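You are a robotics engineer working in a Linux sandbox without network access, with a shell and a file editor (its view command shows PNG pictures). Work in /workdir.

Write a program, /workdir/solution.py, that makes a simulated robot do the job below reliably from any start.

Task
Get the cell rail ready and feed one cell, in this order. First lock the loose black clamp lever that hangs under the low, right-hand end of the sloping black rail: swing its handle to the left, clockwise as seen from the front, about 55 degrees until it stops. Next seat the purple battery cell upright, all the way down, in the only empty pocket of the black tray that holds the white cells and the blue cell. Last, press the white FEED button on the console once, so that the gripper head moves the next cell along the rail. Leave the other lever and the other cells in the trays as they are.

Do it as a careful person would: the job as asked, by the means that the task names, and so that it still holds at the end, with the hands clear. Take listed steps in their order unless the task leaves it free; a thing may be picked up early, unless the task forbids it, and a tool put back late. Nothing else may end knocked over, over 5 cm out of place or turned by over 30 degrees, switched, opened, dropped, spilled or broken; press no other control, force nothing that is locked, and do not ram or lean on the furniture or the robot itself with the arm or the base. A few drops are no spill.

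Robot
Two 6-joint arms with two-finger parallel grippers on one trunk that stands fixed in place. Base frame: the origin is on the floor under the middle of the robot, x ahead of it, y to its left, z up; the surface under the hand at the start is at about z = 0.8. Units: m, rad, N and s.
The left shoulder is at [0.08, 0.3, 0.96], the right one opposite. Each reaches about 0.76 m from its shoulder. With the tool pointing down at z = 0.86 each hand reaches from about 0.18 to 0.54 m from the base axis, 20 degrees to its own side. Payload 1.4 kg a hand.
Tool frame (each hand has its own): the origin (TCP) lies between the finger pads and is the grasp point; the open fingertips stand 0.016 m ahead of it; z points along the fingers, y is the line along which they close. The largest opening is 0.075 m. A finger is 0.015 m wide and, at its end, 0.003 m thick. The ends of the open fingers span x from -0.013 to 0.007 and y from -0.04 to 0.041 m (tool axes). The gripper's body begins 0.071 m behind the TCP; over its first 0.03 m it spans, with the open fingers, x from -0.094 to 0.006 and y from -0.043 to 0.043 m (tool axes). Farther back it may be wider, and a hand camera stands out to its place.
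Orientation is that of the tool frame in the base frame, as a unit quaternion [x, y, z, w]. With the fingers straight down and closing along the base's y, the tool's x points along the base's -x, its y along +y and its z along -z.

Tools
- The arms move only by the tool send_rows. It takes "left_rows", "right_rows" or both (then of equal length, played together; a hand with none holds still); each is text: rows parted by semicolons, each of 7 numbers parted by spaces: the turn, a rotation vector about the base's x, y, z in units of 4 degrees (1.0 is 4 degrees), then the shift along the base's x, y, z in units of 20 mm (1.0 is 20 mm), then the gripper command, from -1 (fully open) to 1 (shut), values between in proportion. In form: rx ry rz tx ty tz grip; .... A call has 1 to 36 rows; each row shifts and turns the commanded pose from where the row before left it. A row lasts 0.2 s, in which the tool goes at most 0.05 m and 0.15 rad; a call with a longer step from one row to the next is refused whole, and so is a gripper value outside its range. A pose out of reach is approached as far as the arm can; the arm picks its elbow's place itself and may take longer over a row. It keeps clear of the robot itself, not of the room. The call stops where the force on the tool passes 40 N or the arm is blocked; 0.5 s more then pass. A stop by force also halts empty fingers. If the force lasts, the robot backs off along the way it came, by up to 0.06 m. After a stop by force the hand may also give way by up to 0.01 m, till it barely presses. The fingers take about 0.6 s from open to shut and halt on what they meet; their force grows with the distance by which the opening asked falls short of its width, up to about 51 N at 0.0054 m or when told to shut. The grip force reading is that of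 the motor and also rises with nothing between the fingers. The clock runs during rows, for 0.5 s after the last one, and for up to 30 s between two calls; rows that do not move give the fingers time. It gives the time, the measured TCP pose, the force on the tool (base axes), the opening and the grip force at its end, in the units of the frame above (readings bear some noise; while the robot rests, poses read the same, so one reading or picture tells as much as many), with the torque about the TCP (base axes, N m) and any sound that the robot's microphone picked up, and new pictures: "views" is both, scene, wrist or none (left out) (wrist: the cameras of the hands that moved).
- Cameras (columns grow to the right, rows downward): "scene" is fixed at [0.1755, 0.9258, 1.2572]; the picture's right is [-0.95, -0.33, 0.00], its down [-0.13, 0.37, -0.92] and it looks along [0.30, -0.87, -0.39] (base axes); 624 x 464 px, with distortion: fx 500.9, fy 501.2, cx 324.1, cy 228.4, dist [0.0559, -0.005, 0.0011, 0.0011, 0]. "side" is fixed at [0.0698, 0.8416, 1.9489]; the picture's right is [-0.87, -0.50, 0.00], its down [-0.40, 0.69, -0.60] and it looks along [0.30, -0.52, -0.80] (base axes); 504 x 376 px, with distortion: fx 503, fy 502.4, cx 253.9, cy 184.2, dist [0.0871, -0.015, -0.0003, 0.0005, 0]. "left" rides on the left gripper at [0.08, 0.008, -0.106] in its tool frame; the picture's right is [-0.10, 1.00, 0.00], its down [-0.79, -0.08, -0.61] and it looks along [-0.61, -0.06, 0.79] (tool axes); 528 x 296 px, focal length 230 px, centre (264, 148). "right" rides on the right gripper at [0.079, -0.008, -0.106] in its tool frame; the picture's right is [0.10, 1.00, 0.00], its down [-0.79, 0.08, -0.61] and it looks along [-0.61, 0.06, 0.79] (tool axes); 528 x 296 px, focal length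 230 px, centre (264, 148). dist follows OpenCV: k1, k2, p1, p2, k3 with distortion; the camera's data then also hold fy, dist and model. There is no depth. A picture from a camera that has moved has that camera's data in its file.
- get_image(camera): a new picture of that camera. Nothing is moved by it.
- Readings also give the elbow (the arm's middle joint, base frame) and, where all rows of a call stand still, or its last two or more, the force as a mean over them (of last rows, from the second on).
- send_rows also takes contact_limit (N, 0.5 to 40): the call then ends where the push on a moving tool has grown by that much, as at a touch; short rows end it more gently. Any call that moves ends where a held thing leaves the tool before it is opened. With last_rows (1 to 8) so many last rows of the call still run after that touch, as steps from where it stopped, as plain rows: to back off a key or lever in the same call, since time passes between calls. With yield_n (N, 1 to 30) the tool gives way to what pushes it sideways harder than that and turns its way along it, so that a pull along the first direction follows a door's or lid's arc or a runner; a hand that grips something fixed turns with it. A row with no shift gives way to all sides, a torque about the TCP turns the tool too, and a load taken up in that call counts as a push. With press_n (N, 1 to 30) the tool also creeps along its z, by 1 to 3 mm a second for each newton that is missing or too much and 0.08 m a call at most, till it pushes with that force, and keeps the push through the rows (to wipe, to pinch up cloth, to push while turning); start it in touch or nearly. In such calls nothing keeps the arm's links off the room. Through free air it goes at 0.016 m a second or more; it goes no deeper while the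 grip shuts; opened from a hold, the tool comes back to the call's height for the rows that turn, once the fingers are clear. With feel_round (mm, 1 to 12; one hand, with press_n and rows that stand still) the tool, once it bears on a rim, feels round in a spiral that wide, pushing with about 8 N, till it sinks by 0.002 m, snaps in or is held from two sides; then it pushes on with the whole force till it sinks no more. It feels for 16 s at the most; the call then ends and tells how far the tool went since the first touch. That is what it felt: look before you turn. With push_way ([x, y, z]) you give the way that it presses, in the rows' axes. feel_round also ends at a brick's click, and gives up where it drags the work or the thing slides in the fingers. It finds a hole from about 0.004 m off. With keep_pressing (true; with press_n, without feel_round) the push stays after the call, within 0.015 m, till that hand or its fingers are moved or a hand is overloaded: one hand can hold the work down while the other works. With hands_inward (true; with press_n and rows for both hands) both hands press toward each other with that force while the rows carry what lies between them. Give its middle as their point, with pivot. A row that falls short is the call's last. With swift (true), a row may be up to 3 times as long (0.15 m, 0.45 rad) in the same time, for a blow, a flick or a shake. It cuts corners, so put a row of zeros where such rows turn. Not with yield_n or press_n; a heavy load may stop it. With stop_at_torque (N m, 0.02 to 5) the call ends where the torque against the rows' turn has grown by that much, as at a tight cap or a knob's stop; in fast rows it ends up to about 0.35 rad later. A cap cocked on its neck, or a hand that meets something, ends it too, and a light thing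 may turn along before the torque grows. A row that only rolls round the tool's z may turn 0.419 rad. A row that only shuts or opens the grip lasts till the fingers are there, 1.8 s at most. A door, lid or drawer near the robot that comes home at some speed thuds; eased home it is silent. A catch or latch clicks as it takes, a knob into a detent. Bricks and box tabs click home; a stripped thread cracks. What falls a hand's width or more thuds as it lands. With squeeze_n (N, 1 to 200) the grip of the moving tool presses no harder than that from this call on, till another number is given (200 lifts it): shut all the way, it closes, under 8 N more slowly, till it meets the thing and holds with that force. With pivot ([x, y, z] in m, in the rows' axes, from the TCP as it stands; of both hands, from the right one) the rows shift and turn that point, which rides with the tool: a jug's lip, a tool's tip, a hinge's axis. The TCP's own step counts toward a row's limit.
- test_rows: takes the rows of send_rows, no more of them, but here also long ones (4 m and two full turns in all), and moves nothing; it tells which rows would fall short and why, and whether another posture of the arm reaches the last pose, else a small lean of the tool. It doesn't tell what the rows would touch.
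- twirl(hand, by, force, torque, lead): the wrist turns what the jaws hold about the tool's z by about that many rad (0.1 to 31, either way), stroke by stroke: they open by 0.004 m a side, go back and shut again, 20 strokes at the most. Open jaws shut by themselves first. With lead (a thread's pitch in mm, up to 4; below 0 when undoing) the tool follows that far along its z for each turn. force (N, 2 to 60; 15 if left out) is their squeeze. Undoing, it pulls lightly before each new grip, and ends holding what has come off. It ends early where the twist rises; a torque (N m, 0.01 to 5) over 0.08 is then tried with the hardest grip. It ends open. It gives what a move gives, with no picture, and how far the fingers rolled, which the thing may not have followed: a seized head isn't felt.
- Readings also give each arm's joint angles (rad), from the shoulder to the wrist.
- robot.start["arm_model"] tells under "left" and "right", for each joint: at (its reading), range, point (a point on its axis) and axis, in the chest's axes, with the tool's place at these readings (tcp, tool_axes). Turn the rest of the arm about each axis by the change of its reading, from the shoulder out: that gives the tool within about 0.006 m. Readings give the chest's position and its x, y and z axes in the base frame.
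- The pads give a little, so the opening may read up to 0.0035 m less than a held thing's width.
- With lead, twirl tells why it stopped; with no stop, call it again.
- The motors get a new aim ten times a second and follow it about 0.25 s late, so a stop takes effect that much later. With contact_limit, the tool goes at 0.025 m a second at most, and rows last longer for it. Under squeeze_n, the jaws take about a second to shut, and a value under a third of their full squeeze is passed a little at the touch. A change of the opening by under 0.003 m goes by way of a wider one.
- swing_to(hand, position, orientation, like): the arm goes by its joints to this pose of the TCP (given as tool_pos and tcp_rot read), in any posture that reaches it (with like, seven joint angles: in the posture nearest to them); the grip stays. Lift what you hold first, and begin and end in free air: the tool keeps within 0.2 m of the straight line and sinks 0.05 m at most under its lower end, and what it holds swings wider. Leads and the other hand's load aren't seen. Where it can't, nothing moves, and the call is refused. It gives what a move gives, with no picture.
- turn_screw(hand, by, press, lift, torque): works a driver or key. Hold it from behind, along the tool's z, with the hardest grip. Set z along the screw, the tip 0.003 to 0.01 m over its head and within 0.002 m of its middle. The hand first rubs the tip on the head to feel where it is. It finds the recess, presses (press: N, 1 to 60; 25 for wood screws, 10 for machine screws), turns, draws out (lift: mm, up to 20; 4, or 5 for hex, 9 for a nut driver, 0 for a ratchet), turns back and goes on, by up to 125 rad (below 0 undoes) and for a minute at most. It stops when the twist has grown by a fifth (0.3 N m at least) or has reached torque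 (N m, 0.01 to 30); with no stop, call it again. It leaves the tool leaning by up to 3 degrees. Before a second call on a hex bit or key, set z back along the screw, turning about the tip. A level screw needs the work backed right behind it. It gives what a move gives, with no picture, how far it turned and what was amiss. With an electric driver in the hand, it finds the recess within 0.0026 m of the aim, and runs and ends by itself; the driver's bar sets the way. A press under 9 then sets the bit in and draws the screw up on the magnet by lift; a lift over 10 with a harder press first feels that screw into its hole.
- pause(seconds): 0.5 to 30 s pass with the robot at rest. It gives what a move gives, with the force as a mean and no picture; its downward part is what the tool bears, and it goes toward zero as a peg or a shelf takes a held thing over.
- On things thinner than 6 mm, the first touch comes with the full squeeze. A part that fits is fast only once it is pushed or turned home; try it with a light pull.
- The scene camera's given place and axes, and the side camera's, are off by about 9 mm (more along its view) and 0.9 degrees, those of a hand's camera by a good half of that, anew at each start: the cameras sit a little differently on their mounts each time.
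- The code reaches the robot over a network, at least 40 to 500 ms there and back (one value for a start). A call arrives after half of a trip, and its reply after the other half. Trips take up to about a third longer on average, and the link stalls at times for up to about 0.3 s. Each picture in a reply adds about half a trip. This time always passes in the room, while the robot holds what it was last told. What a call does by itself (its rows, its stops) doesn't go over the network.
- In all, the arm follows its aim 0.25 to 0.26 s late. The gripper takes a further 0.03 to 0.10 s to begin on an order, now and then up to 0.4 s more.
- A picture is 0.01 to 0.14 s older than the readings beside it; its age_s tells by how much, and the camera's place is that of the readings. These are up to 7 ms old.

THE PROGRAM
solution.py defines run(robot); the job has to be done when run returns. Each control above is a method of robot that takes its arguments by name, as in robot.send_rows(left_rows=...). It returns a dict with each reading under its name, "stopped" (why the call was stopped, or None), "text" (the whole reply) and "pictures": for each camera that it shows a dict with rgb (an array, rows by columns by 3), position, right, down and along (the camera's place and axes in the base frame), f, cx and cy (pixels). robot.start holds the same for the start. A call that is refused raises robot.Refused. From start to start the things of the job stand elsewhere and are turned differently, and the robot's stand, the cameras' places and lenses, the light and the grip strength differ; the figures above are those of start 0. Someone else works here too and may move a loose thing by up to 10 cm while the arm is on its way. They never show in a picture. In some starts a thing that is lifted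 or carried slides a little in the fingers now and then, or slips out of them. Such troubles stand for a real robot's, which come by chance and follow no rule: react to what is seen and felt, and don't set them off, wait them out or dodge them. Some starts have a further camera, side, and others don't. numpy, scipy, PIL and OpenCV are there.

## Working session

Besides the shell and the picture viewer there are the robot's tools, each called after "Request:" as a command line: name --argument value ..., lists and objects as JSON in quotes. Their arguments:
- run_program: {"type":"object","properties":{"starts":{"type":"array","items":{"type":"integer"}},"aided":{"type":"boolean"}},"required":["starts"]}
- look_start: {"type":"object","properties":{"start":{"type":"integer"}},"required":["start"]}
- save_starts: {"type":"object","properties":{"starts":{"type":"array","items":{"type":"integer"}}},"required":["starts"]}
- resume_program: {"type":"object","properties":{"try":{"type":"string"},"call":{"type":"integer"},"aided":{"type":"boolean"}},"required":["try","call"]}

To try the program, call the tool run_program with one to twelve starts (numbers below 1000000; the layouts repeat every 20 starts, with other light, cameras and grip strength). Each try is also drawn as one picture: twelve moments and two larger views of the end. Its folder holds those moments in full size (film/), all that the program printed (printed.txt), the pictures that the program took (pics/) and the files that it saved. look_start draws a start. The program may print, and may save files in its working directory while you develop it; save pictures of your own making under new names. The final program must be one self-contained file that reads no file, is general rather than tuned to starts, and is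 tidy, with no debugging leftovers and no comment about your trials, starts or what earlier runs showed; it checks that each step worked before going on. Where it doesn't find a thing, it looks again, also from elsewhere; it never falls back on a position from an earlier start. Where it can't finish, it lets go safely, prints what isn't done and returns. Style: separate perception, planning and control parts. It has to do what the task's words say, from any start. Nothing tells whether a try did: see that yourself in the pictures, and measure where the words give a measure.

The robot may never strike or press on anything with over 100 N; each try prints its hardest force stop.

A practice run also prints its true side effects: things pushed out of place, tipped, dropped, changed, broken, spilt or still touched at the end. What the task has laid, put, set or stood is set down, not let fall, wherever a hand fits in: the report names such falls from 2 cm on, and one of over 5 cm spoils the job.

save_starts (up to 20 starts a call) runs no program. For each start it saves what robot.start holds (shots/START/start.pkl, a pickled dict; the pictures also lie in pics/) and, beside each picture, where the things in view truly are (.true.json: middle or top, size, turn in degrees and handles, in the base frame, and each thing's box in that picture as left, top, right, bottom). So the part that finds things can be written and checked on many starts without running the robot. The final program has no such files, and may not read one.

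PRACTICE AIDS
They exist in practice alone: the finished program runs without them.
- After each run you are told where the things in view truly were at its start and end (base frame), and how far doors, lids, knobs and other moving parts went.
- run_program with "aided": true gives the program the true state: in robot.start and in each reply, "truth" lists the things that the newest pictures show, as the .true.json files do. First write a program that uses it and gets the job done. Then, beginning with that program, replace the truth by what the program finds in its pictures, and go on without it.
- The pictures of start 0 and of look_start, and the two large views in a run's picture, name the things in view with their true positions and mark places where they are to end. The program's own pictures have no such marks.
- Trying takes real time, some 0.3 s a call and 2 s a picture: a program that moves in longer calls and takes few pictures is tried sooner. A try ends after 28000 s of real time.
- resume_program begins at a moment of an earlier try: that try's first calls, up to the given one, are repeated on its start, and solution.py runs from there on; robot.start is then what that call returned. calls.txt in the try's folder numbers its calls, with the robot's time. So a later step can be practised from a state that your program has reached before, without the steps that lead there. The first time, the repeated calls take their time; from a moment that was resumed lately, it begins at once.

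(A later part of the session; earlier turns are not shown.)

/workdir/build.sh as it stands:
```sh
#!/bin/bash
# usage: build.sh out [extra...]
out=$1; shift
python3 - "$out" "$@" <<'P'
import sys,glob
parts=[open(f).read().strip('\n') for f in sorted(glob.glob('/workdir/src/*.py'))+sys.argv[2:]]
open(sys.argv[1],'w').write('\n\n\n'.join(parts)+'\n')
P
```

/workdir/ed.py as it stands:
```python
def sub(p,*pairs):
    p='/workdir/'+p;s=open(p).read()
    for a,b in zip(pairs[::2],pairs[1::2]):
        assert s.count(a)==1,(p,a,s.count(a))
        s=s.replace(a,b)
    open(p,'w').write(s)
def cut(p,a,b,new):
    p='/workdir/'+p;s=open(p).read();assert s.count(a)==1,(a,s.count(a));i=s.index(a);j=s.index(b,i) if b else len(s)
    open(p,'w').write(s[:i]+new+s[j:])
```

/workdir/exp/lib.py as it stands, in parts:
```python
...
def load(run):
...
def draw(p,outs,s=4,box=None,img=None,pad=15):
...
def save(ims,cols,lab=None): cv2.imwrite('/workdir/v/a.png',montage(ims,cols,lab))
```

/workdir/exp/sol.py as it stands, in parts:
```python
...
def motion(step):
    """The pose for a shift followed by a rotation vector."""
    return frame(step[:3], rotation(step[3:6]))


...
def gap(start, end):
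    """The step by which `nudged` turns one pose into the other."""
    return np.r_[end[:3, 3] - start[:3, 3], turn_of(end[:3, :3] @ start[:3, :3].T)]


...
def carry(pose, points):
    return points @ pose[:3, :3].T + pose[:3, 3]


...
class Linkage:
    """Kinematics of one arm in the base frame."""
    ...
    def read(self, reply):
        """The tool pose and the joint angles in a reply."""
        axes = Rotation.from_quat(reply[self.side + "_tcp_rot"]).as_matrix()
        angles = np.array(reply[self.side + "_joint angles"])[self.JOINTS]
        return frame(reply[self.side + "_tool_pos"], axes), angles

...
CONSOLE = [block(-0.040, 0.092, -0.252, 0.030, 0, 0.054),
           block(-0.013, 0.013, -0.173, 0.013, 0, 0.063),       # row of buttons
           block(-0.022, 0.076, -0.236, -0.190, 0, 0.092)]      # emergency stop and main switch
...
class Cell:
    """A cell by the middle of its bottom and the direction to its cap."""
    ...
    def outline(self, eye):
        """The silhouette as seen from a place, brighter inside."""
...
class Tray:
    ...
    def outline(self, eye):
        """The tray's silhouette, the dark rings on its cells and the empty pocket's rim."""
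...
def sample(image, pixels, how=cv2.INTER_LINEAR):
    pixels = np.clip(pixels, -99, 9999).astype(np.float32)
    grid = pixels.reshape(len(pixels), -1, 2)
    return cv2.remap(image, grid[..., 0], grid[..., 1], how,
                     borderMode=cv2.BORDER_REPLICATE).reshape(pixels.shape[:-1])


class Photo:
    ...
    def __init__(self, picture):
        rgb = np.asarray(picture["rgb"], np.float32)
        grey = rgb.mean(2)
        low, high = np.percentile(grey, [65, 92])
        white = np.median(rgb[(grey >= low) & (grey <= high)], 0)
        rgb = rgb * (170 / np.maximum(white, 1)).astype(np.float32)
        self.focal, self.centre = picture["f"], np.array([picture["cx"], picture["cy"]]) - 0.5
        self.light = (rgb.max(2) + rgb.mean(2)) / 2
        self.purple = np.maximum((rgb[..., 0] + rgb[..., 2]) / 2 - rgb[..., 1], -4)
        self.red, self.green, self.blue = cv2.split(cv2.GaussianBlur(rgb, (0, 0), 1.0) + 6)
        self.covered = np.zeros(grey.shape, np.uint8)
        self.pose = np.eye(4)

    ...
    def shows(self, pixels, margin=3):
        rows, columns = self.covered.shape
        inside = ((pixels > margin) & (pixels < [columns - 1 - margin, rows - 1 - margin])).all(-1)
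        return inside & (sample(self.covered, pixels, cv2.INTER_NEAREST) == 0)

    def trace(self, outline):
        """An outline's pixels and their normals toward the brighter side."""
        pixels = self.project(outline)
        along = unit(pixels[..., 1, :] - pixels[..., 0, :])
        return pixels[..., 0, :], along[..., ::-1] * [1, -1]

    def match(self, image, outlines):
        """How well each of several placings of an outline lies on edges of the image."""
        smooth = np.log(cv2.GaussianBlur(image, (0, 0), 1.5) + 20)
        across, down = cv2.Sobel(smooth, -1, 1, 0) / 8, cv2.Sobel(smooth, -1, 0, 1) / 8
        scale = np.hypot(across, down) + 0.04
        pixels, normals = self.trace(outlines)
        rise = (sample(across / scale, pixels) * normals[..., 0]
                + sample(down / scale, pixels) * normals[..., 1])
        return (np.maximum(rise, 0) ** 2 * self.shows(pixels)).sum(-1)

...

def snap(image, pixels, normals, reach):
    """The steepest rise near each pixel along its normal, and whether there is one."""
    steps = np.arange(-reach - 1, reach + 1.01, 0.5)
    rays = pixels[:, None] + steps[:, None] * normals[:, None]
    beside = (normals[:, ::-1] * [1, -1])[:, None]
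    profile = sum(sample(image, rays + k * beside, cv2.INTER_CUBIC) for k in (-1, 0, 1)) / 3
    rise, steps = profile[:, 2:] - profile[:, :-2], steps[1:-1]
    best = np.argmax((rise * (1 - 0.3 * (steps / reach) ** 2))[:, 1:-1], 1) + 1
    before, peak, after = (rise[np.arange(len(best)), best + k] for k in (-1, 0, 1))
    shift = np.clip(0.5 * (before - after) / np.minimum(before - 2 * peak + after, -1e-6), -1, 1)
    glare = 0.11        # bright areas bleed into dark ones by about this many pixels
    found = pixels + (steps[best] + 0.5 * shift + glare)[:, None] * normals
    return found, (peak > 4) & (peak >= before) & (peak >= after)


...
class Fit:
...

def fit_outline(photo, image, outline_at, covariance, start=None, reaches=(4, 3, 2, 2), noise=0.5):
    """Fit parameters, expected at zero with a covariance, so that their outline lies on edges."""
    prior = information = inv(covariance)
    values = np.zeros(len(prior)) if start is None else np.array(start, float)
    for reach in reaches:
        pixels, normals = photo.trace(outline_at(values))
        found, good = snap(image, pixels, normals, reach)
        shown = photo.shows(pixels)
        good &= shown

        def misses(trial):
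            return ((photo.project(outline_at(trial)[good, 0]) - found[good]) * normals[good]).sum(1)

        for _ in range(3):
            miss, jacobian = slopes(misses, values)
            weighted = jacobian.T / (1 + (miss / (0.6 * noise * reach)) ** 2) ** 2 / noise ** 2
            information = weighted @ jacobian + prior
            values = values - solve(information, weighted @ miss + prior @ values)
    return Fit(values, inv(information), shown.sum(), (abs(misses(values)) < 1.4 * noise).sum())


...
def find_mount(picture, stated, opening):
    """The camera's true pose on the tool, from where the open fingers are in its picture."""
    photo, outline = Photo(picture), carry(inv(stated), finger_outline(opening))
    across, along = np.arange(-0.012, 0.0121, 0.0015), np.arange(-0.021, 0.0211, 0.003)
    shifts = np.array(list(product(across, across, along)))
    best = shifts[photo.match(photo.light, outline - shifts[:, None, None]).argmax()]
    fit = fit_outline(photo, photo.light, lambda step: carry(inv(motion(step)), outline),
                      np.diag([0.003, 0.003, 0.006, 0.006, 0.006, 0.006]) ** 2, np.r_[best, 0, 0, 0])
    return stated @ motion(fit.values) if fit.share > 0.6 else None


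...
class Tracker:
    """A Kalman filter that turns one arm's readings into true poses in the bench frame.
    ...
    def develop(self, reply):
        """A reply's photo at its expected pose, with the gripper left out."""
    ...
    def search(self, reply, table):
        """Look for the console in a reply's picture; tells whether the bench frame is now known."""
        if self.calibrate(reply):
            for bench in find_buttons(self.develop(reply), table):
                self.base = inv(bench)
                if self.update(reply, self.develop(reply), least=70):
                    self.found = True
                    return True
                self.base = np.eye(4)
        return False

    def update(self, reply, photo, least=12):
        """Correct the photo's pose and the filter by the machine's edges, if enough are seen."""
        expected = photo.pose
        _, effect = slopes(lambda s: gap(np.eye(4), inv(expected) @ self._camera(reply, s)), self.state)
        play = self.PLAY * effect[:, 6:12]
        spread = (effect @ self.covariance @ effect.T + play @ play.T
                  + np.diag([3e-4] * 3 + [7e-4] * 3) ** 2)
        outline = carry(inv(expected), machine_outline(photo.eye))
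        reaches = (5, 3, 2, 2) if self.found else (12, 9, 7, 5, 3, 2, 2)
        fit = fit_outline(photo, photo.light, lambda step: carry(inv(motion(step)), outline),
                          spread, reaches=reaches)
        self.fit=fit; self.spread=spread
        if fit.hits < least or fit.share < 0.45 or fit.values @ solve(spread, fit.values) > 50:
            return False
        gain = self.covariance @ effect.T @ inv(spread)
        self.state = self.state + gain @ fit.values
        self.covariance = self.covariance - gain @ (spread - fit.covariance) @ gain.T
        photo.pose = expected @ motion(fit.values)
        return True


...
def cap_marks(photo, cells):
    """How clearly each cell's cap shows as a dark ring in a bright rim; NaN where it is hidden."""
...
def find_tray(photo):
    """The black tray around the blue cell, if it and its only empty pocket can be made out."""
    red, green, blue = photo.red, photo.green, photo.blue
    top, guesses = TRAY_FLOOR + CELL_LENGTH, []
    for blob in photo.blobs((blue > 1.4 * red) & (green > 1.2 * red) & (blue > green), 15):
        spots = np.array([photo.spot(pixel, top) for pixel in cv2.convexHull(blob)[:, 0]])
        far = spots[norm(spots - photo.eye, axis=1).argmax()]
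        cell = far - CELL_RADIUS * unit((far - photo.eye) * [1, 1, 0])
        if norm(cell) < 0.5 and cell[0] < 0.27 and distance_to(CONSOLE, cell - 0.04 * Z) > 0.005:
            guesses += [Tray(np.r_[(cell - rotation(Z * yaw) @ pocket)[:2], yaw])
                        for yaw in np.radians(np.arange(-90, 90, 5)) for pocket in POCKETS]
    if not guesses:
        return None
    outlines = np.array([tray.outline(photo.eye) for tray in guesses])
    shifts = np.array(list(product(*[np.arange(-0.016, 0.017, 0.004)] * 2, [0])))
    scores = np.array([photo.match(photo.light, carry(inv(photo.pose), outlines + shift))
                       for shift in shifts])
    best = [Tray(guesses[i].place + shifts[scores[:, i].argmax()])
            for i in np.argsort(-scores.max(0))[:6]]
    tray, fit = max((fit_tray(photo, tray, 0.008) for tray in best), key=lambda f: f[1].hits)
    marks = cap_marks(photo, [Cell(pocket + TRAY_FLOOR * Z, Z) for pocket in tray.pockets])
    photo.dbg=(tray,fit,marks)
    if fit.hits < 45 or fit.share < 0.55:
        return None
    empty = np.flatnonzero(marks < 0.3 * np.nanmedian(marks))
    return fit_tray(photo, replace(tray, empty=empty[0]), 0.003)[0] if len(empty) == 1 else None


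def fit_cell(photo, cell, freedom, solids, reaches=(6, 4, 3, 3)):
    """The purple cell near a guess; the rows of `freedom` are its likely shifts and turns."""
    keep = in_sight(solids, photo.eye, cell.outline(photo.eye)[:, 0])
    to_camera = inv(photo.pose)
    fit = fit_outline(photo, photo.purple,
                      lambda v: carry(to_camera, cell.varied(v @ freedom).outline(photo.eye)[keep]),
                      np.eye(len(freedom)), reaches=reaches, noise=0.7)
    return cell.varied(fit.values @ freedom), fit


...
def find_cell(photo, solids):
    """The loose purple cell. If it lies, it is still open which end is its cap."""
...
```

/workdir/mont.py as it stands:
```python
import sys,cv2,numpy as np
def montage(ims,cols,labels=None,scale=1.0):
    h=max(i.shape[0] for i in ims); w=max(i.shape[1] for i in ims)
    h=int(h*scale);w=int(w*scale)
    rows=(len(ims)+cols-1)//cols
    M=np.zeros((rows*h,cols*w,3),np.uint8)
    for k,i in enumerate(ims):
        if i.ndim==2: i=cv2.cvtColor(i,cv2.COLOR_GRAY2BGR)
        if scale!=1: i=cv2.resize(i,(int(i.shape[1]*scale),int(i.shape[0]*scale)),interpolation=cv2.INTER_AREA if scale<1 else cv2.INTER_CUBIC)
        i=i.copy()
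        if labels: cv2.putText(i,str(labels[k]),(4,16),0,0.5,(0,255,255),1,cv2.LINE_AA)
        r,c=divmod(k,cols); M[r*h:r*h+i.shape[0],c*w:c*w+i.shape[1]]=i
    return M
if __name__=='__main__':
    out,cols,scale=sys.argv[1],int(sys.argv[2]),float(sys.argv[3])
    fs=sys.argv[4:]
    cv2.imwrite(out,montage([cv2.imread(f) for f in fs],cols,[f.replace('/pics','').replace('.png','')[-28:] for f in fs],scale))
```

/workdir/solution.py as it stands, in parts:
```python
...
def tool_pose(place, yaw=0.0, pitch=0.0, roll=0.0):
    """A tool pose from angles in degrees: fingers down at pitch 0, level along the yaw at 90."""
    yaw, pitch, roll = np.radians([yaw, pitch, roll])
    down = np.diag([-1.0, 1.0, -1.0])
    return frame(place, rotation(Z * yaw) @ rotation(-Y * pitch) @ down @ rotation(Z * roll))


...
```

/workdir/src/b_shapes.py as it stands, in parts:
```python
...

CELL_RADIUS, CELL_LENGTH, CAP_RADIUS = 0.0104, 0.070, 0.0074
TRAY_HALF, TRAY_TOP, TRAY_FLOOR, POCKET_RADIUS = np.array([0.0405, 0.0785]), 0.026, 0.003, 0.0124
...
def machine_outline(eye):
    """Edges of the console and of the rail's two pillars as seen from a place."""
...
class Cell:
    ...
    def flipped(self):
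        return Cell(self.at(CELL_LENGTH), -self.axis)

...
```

View /workdir/v/a.png

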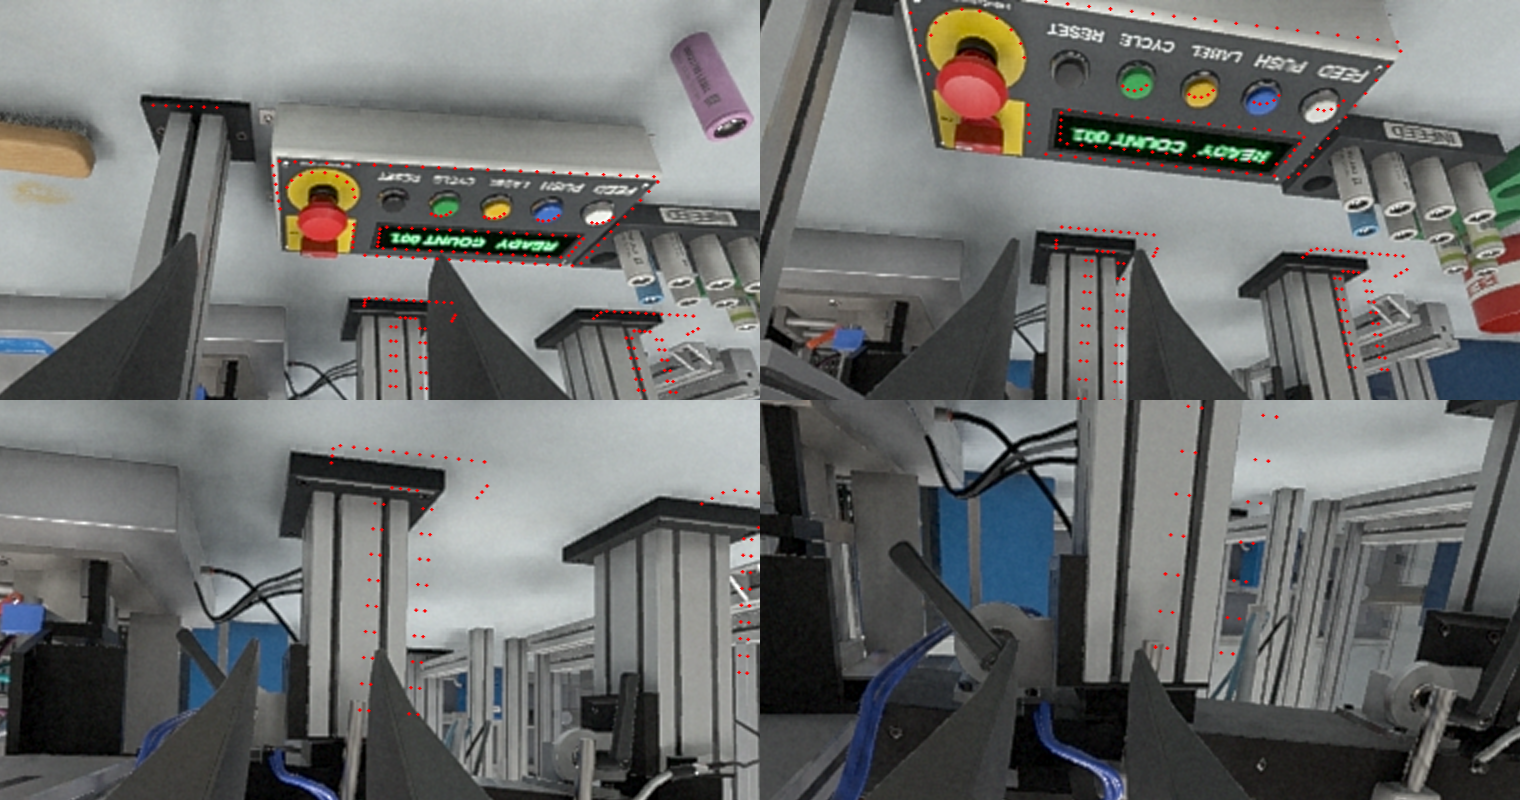

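```bash
cd /workdir && python3 - <<'P'
from ed import *
sub('src/c_photo.py','''                     borderMode=cv2.BORDER_REPLICATE).reshape(pixels.shape[:-1])''','''                     borderMode=cv2.BORDER_REPLICATE).reshape(pixels.shape[:-1] + image.shape[2:])''',
'''        self.purple = np.maximum((rgb[..., 0] + rgb[..., 2]) / 2 - rgb[..., 1], -4)
        self.red, self.green, self.blue = cv2.split(cv2.GaussianBlur(rgb, (0, 0), 1.0) + 6)
''','''        self.colour = rgb
        self.red, self.green, self.blue = cv2.split(cv2.GaussianBlur(rgb, (0, 0), 1.0) + 6)
        self.purple = (np.minimum(self.red, self.blue) - self.green) / (self.green + 25)
''',
'''    def match(self, image, outlines):
        """How well each of several placings of an outline lies on edges of the image."""
        smooth = np.log(cv2.GaussianBlur(image, (0, 0), 1.5) + 20)''','''    def brightening(self, strips):
        """How steeply the brightness rises along strips of half-pixel steps."""
        profile = sample(self.light, strips, cv2.INTER_CUBIC).mean(2)
        return profile[:, 6:-4] - profile[:, 4:-6]

    def purpling(self, strips):
        """How sharply the colour changes along such strips where they turn purple."""
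        profile = sample(self.colour, strips, cv2.INTER_CUBIC).mean(2)
        purple = np.clip(sample(self.purple, strips).mean(2), 0, 0.2)
        turning = np.clip(purple[:, 10:] - purple[:, :-10] + 0.015, 0, 0.1) / 0.1
        return norm(profile[:, 6:-4] - profile[:, 4:-6], axis=2) * turning

    def match(self, outlines):
        """How well each of several placings of an outline lies on edges."""
        smooth = np.log(cv2.GaussianBlur(self.light, (0, 0), 1.5) + 20)''',
'''def snap(image, pixels, normals, reach):
    """The steepest rise near each pixel along its normal, and whether there is one."""
    steps = np.arange(-reach - 1, reach + 1.01, 0.5)
    rays = pixels[:, None] + steps[:, None] * normals[:, None]
    beside = (normals[:, ::-1] * [1, -1])[:, None]
    profile = sum(sample(image, rays + k * beside, cv2.INTER_CUBIC) for k in (-1, 0, 1)) / 3
    rise, steps = profile[:, 2:] - profile[:, :-2], steps[1:-1]
''','''def snap(edges, pixels, normals, reach):
    """The strongest edge near each pixel along its normal, and whether there is one."""
    steps = np.arange(-reach - 3, reach + 3.01, 0.5)
    rays = pixels[:, None] + steps[:, None] * normals[:, None]
    beside = (normals[:, ::-1] * [1, -1])[:, None]
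    rise, steps = edges(np.stack([rays - beside, rays, rays + beside], 2)), steps[5:-5]
''','def fit_outline(photo, image,','def fit_outline(photo, edges,','snap(image, pixels, normals, reach)\n','snap(edges, pixels, normals, reach)\n',
'(abs(misses(values)) < 1.4 * noise)','(abs(misses(values)) < 1.6 * noise)',
'''        reaches = (5, 3, 2, 2) if self.found else (12, 9, 7, 5, 3, 2, 2)
        fit = fit_outline(photo, photo.light, lambda step: carry(inv(motion(step)), outline),
                          spread, reaches=reaches)
''','''
        def fitted(part, start, reaches):
            return fit_outline(photo, photo.brightening, lambda step: carry(inv(motion(step)), part),
                               spread, start, reaches)

        fit = fitted(outline, None, (5, 3, 2, 2))
        if fit.share < 0.75:
            console = outline[carry(expected, outline)[:, 0, 0] < 0.1]
            start = fitted(console, None, (12, 9, 7, 5, 3, 2)).values
            fit = max(fit, fitted(outline, start, (5, 3, 2, 2)), key=lambda f: f.hits)
''')
for f in('c_photo','d_things'):
    p=f'src/{f}.py';s=open(p).read()
    s=s.replace('photo.match(photo.light, ','photo.match(').replace('fit_outline(photo, photo.light','fit_outline(photo, photo.brightening').replace('fit_outline(photo, photo.purple','fit_outline(photo, photo.purpling').replace('noise=0.7','noise=0.8')
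    open(p,'w').write(s)
P
./build.sh exp/sol.py exp/log.py; cd exp; cat > t7.py <<'P'
from lib import *
import copy
rng=np.random.default_rng(0)
for run in sys.argv[1:]:
    L=pickle.load(open(f'/workdir/runs/{run}/log.pkl','rb'));I=[i for i,r in enumerate(L) if r.get('cam') is not None];h=L[I[0]]['hand']
    t0=Tracker(Linkage(L[0],h),L[0]);s=''
    for k in range(8,-1,-1):
        t=copy.deepcopy(t0);t.state[9:12]=rng.normal(0,.025,3)*(k>0);ok=t.search(L[I[0]],.8);s+=f' {t.fit.share:.2f}'+'!'*(not ok)
    print(run,s);s=''
    for i in I[:40]:
        if L[i]['hand']!=h: continue
        p=t.develop(L[i]);ok=t.update(L[i],p);s+=f' {t.fit.hits}/{t.fit.shown}'+'!'*(not ok)
    print('  ',s)
P
python3 t7.py 008_start1 009_start4 009_start12 009_start33; cat > t8.py <<'P'
from lib import *
for run,n in(('009_start4',22),('009_start12',58)):
    P=load(run)
    for i,p in P.items():
        t=p.now.get('purple returned cell')
        if i>n or not t or t['tilt']>2 or i<16: continue
        c=Cell(np.array(t['centre'])-p.O-.035*Z,Z);c2,f=fit_cell(p,c,np.diag([0.004, 0.004, 0.001, 0.01, 0.01, 0.3])[:5],CONSOLE)
        px,nn=p.trace(carry(inv(p.pose),c2.outline(p.eye)));fo,g=snap(p.purpling,px,nn,3);r=((fo-px)*nn).sum(1);r[~(g&p.shows(px))]=np.nan
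        print(i,f.hits,f.shown,(c2.middle-c.middle)*1e3,' '.join('%s %.2f+-%.2f(%d)'%(k,np.nanmean(r[a:b]),np.nanstd(r[a:b]),np.isfinite(r[a:b]).sum()) for k,a,b in(('s',0,16),('top',16,24),('s',24,40),('bot',40,48))))
P
python3 t8.py 2>/dev/null
```

```text
008_start1  0.92 0.94 0.93 0.91 0.92 0.93 0.92 0.94 0.94
    228/249 104/108 28/28 59/62 25/26 28/29 28/30 28/29 23/24 19/22 20/22 20/22 20/22 18/22 23/24 27/27 199/213 182/183 147/153 137/145 144/146 129/140 130/141 130/138 165/167 185/196 183/197 185/197 185/197 188/198
009_start4  0.90 0.88 0.91 0.91 0.90 0.89 0.90 0.90 0.85
    224/249 40/104! 6/28! 22/66! 5/29! 104/113 56/65 54/70 46/64 73/77 53/71 45/65 70/77 54/73 44/65 72/78 55/73 45/65 75/79 56/73 45/64 79/83 58/75 47/64 75/78 54/71 48/65 72/78 53/73 76/81 53/73 73/79 54/73 46/65 168/196
009_start12  0.86 0.86 0.87 0.85 0.88 0.87 0.89 0.89 0.86
    206/246 95/106 21/27 62/69 22/27 83/95 112/121 44/53 84/114 0/0! 0/0! 0/0! 0/0! 48/58 86/119 0/0! 0/0! 0/0! 0/0! 0/0! 0/0! 0/0! 122/233 92/187 72/86 50/58 50/97 15/16 74/90 48/97 16/16 15/16 16/16 15/16 25/27 33/48 137/146 119/128 103/123 107/122
009_start33  0.88 0.88 0.88 0.90 0.89 0.87 0.88 0.87 0.87
    210/241 106/110 33/35 19/21 35/35 20/21 38/38 20/21 39/39 148/169
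16 46 48 [-0.2  1.7 -1.3] s 0.39+-0.38(13) top 0.73+-0.51(8) s 0.41+-0.28(16) bot 0.30+-0.09(7)
17 47 48 [ 1.1  1.8 -0.9] s 0.12+-0.14(16) top 0.08+-0.14(8) s 0.15+-0.11(15) bot 0.04+-0.07(7)
18 47 48 [ 1.3  1.6 -0.4] s 0.08+-0.16(16) top 0.03+-0.25(8) s 0.11+-0.15(15) bot -0.03+-0.16(7)
19 44 48 [-1.1  0.1 -0.9] s 0.20+-0.15(15) top 0.61+-0.54(8) s 0.29+-0.29(15) bot 0.37+-0.25(8)
20 48 48 [ 1.1  1.7 -0.9] s 0.13+-0.15(15) top 0.09+-0.24(8) s 0.12+-0.16(15) bot 0.02+-0.21(8)
21 46 48 [ 1.2  1.4 -0.2] s 0.03+-0.16(15) top 0.03+-0.28(8) s 0.12+-0.14(14) bot -0.05+-0.18(8)
22 47 48 [-1.   0.2 -0.7] s 0.13+-0.16(16) top 0.47+-0.51(8) s 0.26+-0.35(15) bot 0.29+-0.13(8)
33 29 32 [ 0.1 -0.6  0.3] s 0.44+-0.58(9) top -0.20+-0.45(6) s 0.35+-0.29(9) bot -0.04+-0.57(7)
39 40 48 [-1.1  0.4  0. ] s -0.03+-0.87(16) top 0.46+-1.12(8) s 0.01+-0.46(16) bot 0.02+-0.20(2)
40 36 48 [-1.3  0.6 -0.8] s 0.42+-0.32(15) top 0.68+-0.57(6) s 1.20+-0.85(13) bot 0.03+-0.22(7)
41 45 48 [ 1.1  0.2 -1.2] s 0.25+-0.16(16) top 0.11+-0.28(7) s 0.38+-0.22(15) bot -0.01+-0.16(8)
42 46 48 [ 1.9  0.6 -0.4] s 0.22+-0.17(16) top 0.01+-0.30(8) s 0.21+-0.19(15) bot -0.13+-0.08(7)
43 29 48 [-1.8 -0.4 -0.9] s 1.38+-0.60(11) top 0.93+-0.60(8) s 0.72+-0.40(15) bot 0.36+-0.63(8)
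44 46 48 [ 1.   0.5 -1.2] s 0.33+-0.22(16) top 0.08+-0.21(8) s 0.37+-0.29(15) bot -0.02+-0.13(8)
45 47 48 [ 1.7  0.8 -0.6] s 0.30+-0.24(15) top -0.02+-0.21(8) s 0.32+-0.30(16) bot -0.11+-0.07(8)
46 47 48 [ 1.6  0.8 -0.6] s 0.24+-0.21(14) top -0.03+-0.19(7) s 0.27+-0.25(14) bot -0.17+-0.19(8)
47 48 48 [ 1.2  0.1 -0.3] s 0.23+-0.16(16) top -0.07+-0.27(8) s 0.28+-0.26(16) bot -0.17+-0.17(8)
48 41 48 [ 1.5  0.4 -0.4] s 0.17+-0.14(16) top -0.05+-0.25(8) s 0.31+-0.29(16) bot -0.16+-0.11(8)
49 29 29 [1.5 0.7 0.1] s 0.25+-0.11(8) top -0.09+-0.22(5) s 0.32+-0.18(7) bot -0.10+-0.17(8)
50 29 29 [0.7 0.5 0.8] s 0.08+-0.19(7) top -0.22+-0.16(4) s 0.12+-0.07(8) bot -0.12+-0.11(8)
51 26 31 [-0.1  0.8  0.9] s -0.10+-0.49(8) top -0.19+-0.29(6) s 0.20+-0.51(9) bot -0.37+-0.47(7)
```

```bash
cd /workdir/exp; python3 - <<'P'
from lib import *
L=pickle.load(open('/workdir/runs/009_start4/log.pkl','rb'))
t=Tracker(Linkage(L[0],'right'),L[0]);print(gap(t.stated_mount,t.mount)*1e3)
print(t.search(L[2],.8),t.fit.hits,t.fit.shown);ims=[]
for i in(2,3):
    p=t.develop(L[i]);p.rgb=L[i]['pictures']['right']['rgb'];ok=t.update(L[i],p);print(i,ok,t.fit.hits,t.fit.shown,t.fit.values*1e3,t.state[:12]*1e3,np.sqrt(np.diag(t.spread))*1e3,gap(p.pose,L[i]['cam'])*1e3)
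    ims.append(draw(p,[machine_outline(p.eye)],2,box=(100,0,480,200)))
save(ims,2)
P
```

```text
[ 8.   0.3 -7.2 -5.8 -2.3 -2.7]
True 211 249
2 True 224 249 [ 0.  -0.1  0.1  0.6  0.1  0.1] [ 15.2  -0.2   1.4   0.8   3.4   3.6  -0.2   2.9   2.7  24.7 -10.    4.6] [1.1 1.  1.  5.1 4.1 3.5] [ 0.1 -0.2 -0.2  0.5 -0.1  0.3]
3 False 40 104 [ 2.5 -1.   0.   3.5 -9.4 10.6] [ 15.2  -0.2   1.4   0.8   3.4   3.6  -0.2   2.9   2.7  24.7 -10.    4.6] [4.4 1.8 1.7 5.3 5.2 9.8] [ 1.  10.8 -1.2 21.2  5.2  7.2]
```

View /workdir/v/a.png

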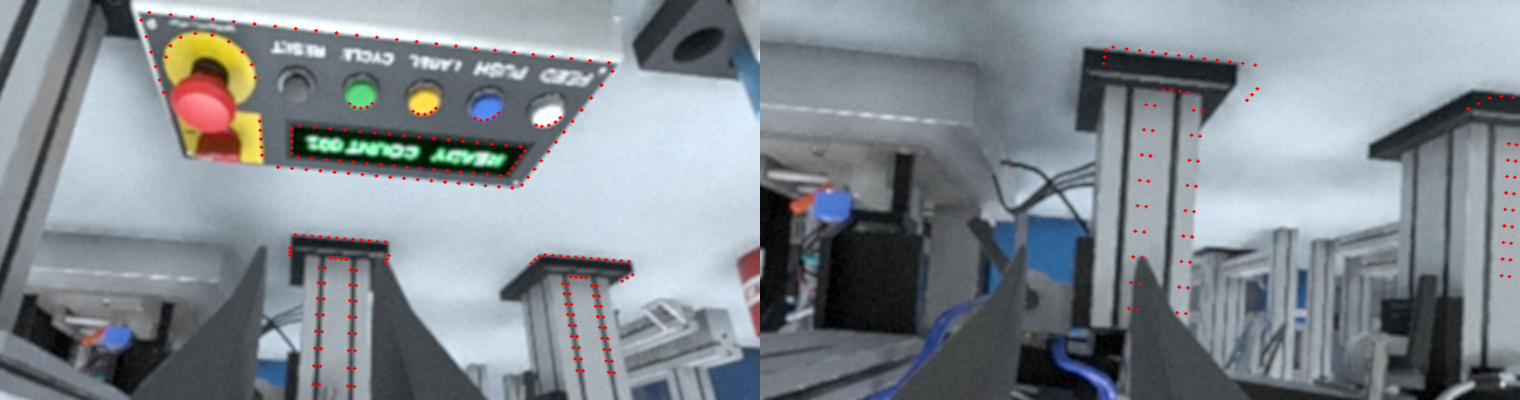

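```bash
cd /workdir && python3 - <<'P'
from ed import *
sub('src/c_photo.py','''            start = fitted(console, None, (12, 9, 7, 5, 3, 2)).values
            fit = max(fit, fitted(outline, start, (5, 3, 2, 2)), key=lambda f: f.hits)
''','''            rough = fitted(console, None, (12, 9, 7, 5, 3, 2))
            starts = np.random.default_rng(0).multivariate_normal(rough.values, 4 * rough.covariance, 500)
            scores = photo.match(np.array([carry(inv(motion(start)), outline) for start in starts]))
            fit = max(fit, fitted(outline, starts[scores.argmax()], (5, 3, 2, 2)), key=lambda f: f.hits)
''','fit.share < 0.45','fit.share < 0.55','least=70','least=100')
sub('src/b_shapes.py','0.0104, 0.070','0.0103, 0.070')
P
./build.sh exp/sol.py exp/log.py; cd exp; python3 t7.py 009_start4 | cut -c1-200; cat > t9.py <<'P'
from lib import *
# friction model: lag (aim - actual) at the end of free moves, by direction
import re
for run in sys.argv[1:]:
    L=pickle.load(open(f'/workdir/runs/{run}/log.pkl','rb'))
    R=[r for r in L[1:] if 'lag' in r and 'move' in r['who']]
    lag=np.array([r['lag'] for r in R])*1e3;d=np.array([r['drag'] for r in R]);e=np.array([gap(r['goal'],r['pose'])[:3] for r in R])*1e3
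    print(run,' | '.join('%.0f~%.0f %.0f~%.0f'%(lag[d[:,j]==1,j].mean(),lag[d[:,j]==1,j].std(),lag[d[:,j]==-1,j].mean(),lag[d[:,j]==-1,j].std()) for j in range(6)),'rms',np.sqrt((e**2).mean(0)))
P
python3 - <<'P'
from lib import *
P=load('009_start12');ims=[]
for i in(19,20,21,25,209):
    p=P[i];c=find_cell(p,CONSOLE);print(i,[(f.hits,f.shown) for _,f in p.dbg],c and cap_marks(p,[c,c.flipped()])*100)
    ims.append(draw(p,[c.outline(p.eye)[::6]],4,pad=8))
p=P[41];c=find_cell(p,CONSOLE);print(cap_marks(p,[c])*100);ims.append(draw(p,[c.outline(p.eye)[::6]],4,pad=8))
p=P[40];c=find_cell(p,CONSOLE);print(cap_marks(p,[c])*100);ims.append(draw(p,[c.outline(p.eye)[::6]],4,pad=8))
save(ims,7)
for i in(19,20,21,209,33): print(P[i].r['right_joint angles'],P[i].r['pictures']['right']['position'],[k for k in P[i].r if 'reach' in k])
print([i for i in P if any('reach' in k for k in P[i].r)])
P
```

```text
009_start4  0.87 0.87 0.90 0.90 0.90 0.91 0.89 0.88 0.85
    224/249 100/113 27/28 62/71 26/28 101/112 58/66 51/70 50/64 73/77 52/71 47/64 70/77 54/73 46/65 74/78 57/74 46/65 68/79 57/73 46/64 78/83 57/75 46/64 70/78 49/71 49/65 71/78 54/73 75/81 55/73 71/7
19 [(np.int64(17), np.int64(48)), (np.int64(35), np.int64(48))] [ -6.2 -11.7]
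20 [(np.int64(34), np.int64(48)), (np.int64(37), np.int64(48))] [-10.  -10.2]
21 [(np.int64(36), np.int64(48)), (np.int64(35), np.int64(48))] [-5.3 -4. ]
25 [(np.int64(23), np.int64(48)), (np.int64(38), np.int64(48))] [ -4.4 -10.7]
209 [(np.int64(21), np.int64(48)), (np.int64(43), np.int64(48))] [ -8.  -10.8]
[35.4]
[35.6]
[-0.22, -0.548, 0.0, 2.489, 0.812, 1.478, -0.23] [ 0.1 -0.3  1. ] ['right hand out of reach, approached as far as the arm can']
[0.244, 0.6, 0.0, 1.765, 1.325, 1.663, -0.14] [ 0.3 -0.3  1. ] []
[0.253, 0.682, 0.0, 1.819, 1.189, 1.667, -0.136] [ 0.3 -0.3  1. ] []
[0.218, 0.028, 0.0, 2.133, 0.6, 1.562, 0.031] [ 0.3 -0.3  1. ] []
[0.052, -0.538, 0.0, 2.829, -0.173, 1.552, 0.019] [ 0.2 -0.3  0.9] []
[19]
```

View /workdir/v/a.png

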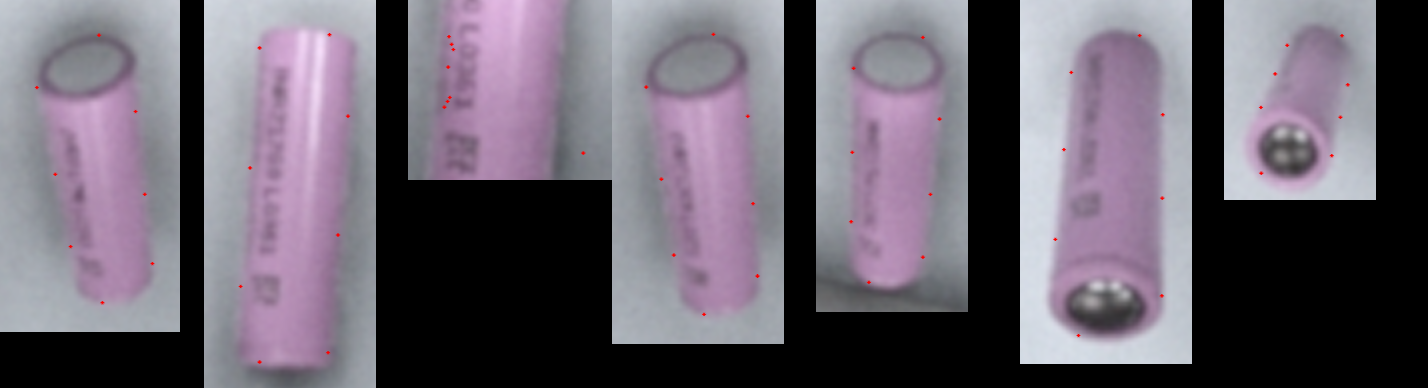

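```bash
cd /workdir && cat > exp/e5.py <<'P'
def run(robot):
    k=Linkage(robot.start,'right');P0=k.read(robot.start)[0];f=open('out.txt','w')
    for az,yaw,pitch,z in((0,0,20,.855),(0,0,20,.9),(0,0,20,.95),(0,0,45,.86),(0,0,45,.92),(0,0,0,.855),(0,0,0,.95),(0,0,60,.85),(0,60,20,.855),(0,90,0,.855),(40,40,20,.855),(70,70,20,.855),(0,0,-30,.82)):
        poses=[P0]+[tool_pose([.06+r*np.cos(np.radians(az)),-.3+r*np.sin(np.radians(az)),z],yaw,pitch) for r in np.arange(.36,.07,-.01)]
        rows=';'.join(' '.join('%.4f'%x for x in np.r_[np.degrees(gap(a,b)[3:])/4,gap(a,b)[:3]/.02,-1]) for a,b in zip(poses,poses[1:]))
        r=robot.test_rows(right_rows=rows);print(az,yaw,pitch,z,r['text'][:420].replace('\n',' | '),file=f)
    f.close()
P
./build.sh solution.py exp/e5.py
```

```text
(no output)
```

Request:
run_program --starts '[17]' --aided true

```text
start 17: the program ran to its end; ended at 2 s after 13 calls; force stops 0; side effects: none; picture: runs/010_start17/film.png
truly, at the start (base frame, m): right black clamp lever middle [0.801, -0.283, 0.982], turned to 55.0 degrees (shut 0.0, open 55.0); purple returned cell middle [0.242, -0.237, 0.835], turned 99.0 degrees; black infeed tray pocket eight top [0.457, 0.003, 0.803], turned -90.0 degrees; white feed button middle [0.517, -0.079, 0.857], slid to -0.0 (shut 0.0, open 0.003); red emergency stop middle [0.517, -0.292, 0.877], slid to 0.0 (shut 0.0, open 0.006); green finished tray middle [0.455, 0.21, 0.813], turned -90.0 degrees; red tester probe middle [0.522, 0.33, 0.856], slid to 0.0 (shut 0.0, open 0.013); black reset button middle [0.517, -0.239, 0.857], slid to -0.0 (shut 0.0, open 0.003); labelled cell middle [0.474, 0.191, 0.838], turned -161.0 degrees; labelled cell middle [0.512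, 0.229, 0.838], turned -27.0 degrees; green cycle button middle [0.517, -0.199, 0.857], slid to -0.0 (shut 0.0, open 0.003); labelled cell middle [0.512, 0.191, 0.838], turned -136.0 degrees; red main switch middle [0.571, -0.292, 0.862], turned to 90.0 degrees (shut 0.0, open 90.0); yellow label button middle [0.517, -0.159, 0.857], slid to -0.0 (shut 0.0, open 0.003); new cell middle [0.419, 0.117, 0.838], turned -110.0 degrees; new cell middle [0.457, 0.117, 0.838], turned 129.0 degrees
truly, at the end (base frame, m): right black clamp lever middle [0.801, -0.283, 0.982], turned to 55.0 degrees (shut 0.0, open 55.0); purple returned cell middle [0.242, -0.237, 0.835], turned 99.0 degrees; black infeed tray pocket eight top [0.457, 0.003, 0.803], turned -90.0 degrees; white feed button middle [0.517, -0.079, 0.857], slid to -0.0 (shut 0.0, open 0.003); red emergency stop middle [0.517, -0.292, 0.877], slid to 0.0 (shut 0.0, open 0.006); green finished tray middle [0.455, 0.21, 0.813], turned -90.0 degrees; red tester probe middle [0.522, 0.33, 0.856], slid to 0.0 (shut 0.0, open 0.013); black reset button middle [0.517, -0.239, 0.857], slid to -0.0 (shut 0.0, open 0.003); labelled cell middle [0.474, 0.191, 0.838], turned -161.0 degrees; labelled cell middle [0.512, 0.229, 0.838], turned -27.0 degrees; green cycle button middle [0.517, -0.199, 0.857], slid to -0.0 (shut 0.0, open 0.003); labelled cell middle [0.512, 0.191, 0.838], turned -136.0 degrees; red main switch middle [0.571, -0.292, 0.862], turned to 90.0 degrees (shut 0.0, open 90.0); yellow label button middle [0.517, -0.159, 0.857], slid to -0.0 (shut 0.0, open 0.003); new cell middle [0.419, 0.117, 0.838], turned -110.0 degrees; new cell middle [0.457, 0.117, 0.838], turned 129.0 degrees
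truly, parts that move: right black clamp lever turns from 0 (shut) to 55 (open) degrees: 55 at the start, 55 to 55 on the way, 55 at the end; white feed button slides from 0 (shut) to 3 (open) mm: -0 at the start, -0 to -0 on the way, -0 at the end; red emergency stop slides from 0 (shut) to 6 (open) mm: 0 at the start, 0 to 0 on the way, 0 at the end; red tester probe slides from 0 (shut) to 13 (open) mm: 0 at the start, 0 to 0 on the way, 0 at the end; black reset button slides from 0 (shut) to 3 (open) mm: -0 at the start, -0 to -0 on the way, -0 at the end; green cycle button slides from 0 (shut) to 3 (open) mm: -0 at the start, -0 to -0 on the way, -0 at the end; red main switch turns from 0 (shut) to 90 (open) degrees: 90 at the start, 90 to 90 on the way, 90 at the end; yellow label button slides from 0 (shut) to 3 (open) mm: -0 at the start, -0 to -0 on the way, -0 at the end
```

```bash
cd /workdir && head -1 runs/010_start17/out.txt; cut -c1-200 runs/010_start17/out.txt
```

```text
0 0 20 0.855 right hand would fall short: row 18, 19, 20, 21, 22, 23, 24, 25, 26, 27, 28, 29 (row 18: the arm would meet the robot's body; short by 0.013 m and 0.0 rad; no clear posture reaches the last pose from here)
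0 0 20 0.855 right hand would fall short: row 18, 19, 20, 21, 22, 23, 24, 25, 26, 27, 28, 29 (row 18: the arm would meet the robot's body; short by 0.013 m and 0.0 rad; no clear posture reaches the la
0 0 20 0.9 right hand would fall short: row 18, 19, 20, 21, 22, 23, 24, 25, 26, 27, 28, 29 (row 18: the arm would meet the robot's body; short by 0.011 m and 0.0 rad; no clear posture reaches the last
0 0 20 0.95 right hand would fall short: row 21, 22, 23, 24, 25, 26, 27, 28, 29 (row 21: the arm would meet the robot's body; short by 0.004 m and 0.0 rad; no clear posture reaches the last pose from 
0 0 45 0.86 right hand would fall short: row 18, 19, 20, 21, 22, 23, 24, 25, 26, 27, 28, 29 (row 18: the arm would meet the robot's body; short by 0.012 m and 0.0 rad; no clear posture reaches the las
0 0 45 0.92 right hand would fall short: row 15, 16, 17, 18, 19, 20, 21, 22, 23, 24, 25, 26, 27, 28, 29 (row 15: the arm would meet the robot's body; short by 0.008 m and 0.0 rad; no clear posture rea
0 0 0 0.855 right hand would fall short: row 21, 22, 23, 24, 25, 26, 27, 28, 29 (row 21: the arm would meet the robot's body; short by 0.008 m and 0.0 rad; no clear posture reaches the last pose from 
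0 0 0 0.95 right hand would fall short: row 28, 29 (row 28: the arm would meet the robot's body; short by 0.011 m and 0.0 rad; no clear posture reaches the last pose from here; it does with the tool t
0 0 60 0.85 right hand would fall short: row 11, 12, 13, 14, 15, 16, 17, 18, 19, 20, 21, 22, 23, 24, 25, 26, 27, 28, 29 (row 11: joint 3 at its end (1 is at the shoulder); short by 0.011 m and 0.0 rad
0 60 20 0.855 right hand would fall short: row 23, 24, 25, 26, 27, 28, 29 (row 23: the arm would meet the robot's body; short by 0.005 m and 0.0 rad; no clear posture reaches the last pose from here)
0 90 0 0.855 right hand would fall short: row 23, 24, 25, 26, 27, 28, 29 (row 23: the arm would meet the robot's body; short by 0.008 m and 0.0 rad; no clear posture reaches the last pose from here)
40 40 20 0.855 right hand would fall short: row 17, 18, 19, 20, 21, 22, 23, 24, 25, 26, 27, 28, 29 (row 17: the arm would meet the robot's body; short by 0.004 m and 0.0 rad; no clear posture reaches 
70 70 20 0.855 right hand would fall short: row 1, 2, 3, 4, 5, 6, 7, 8, 9, 10, 11, 12, 13, 14, 15, 16, 17, 18, 19, 20, 21, 22, 23, 24, 25, 26, 27, 28, 29 (row 1: the arm would meet the robot's body; s
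0 0 -30 0.82 right hand would fall short: row 1, 2, 3, 26, 27, 28, 29 (row 1: joint 4 at its end (1 is at the shoulder); short by 0.012 m and 0.087 rad; no clear posture reaches the last pose from her
```

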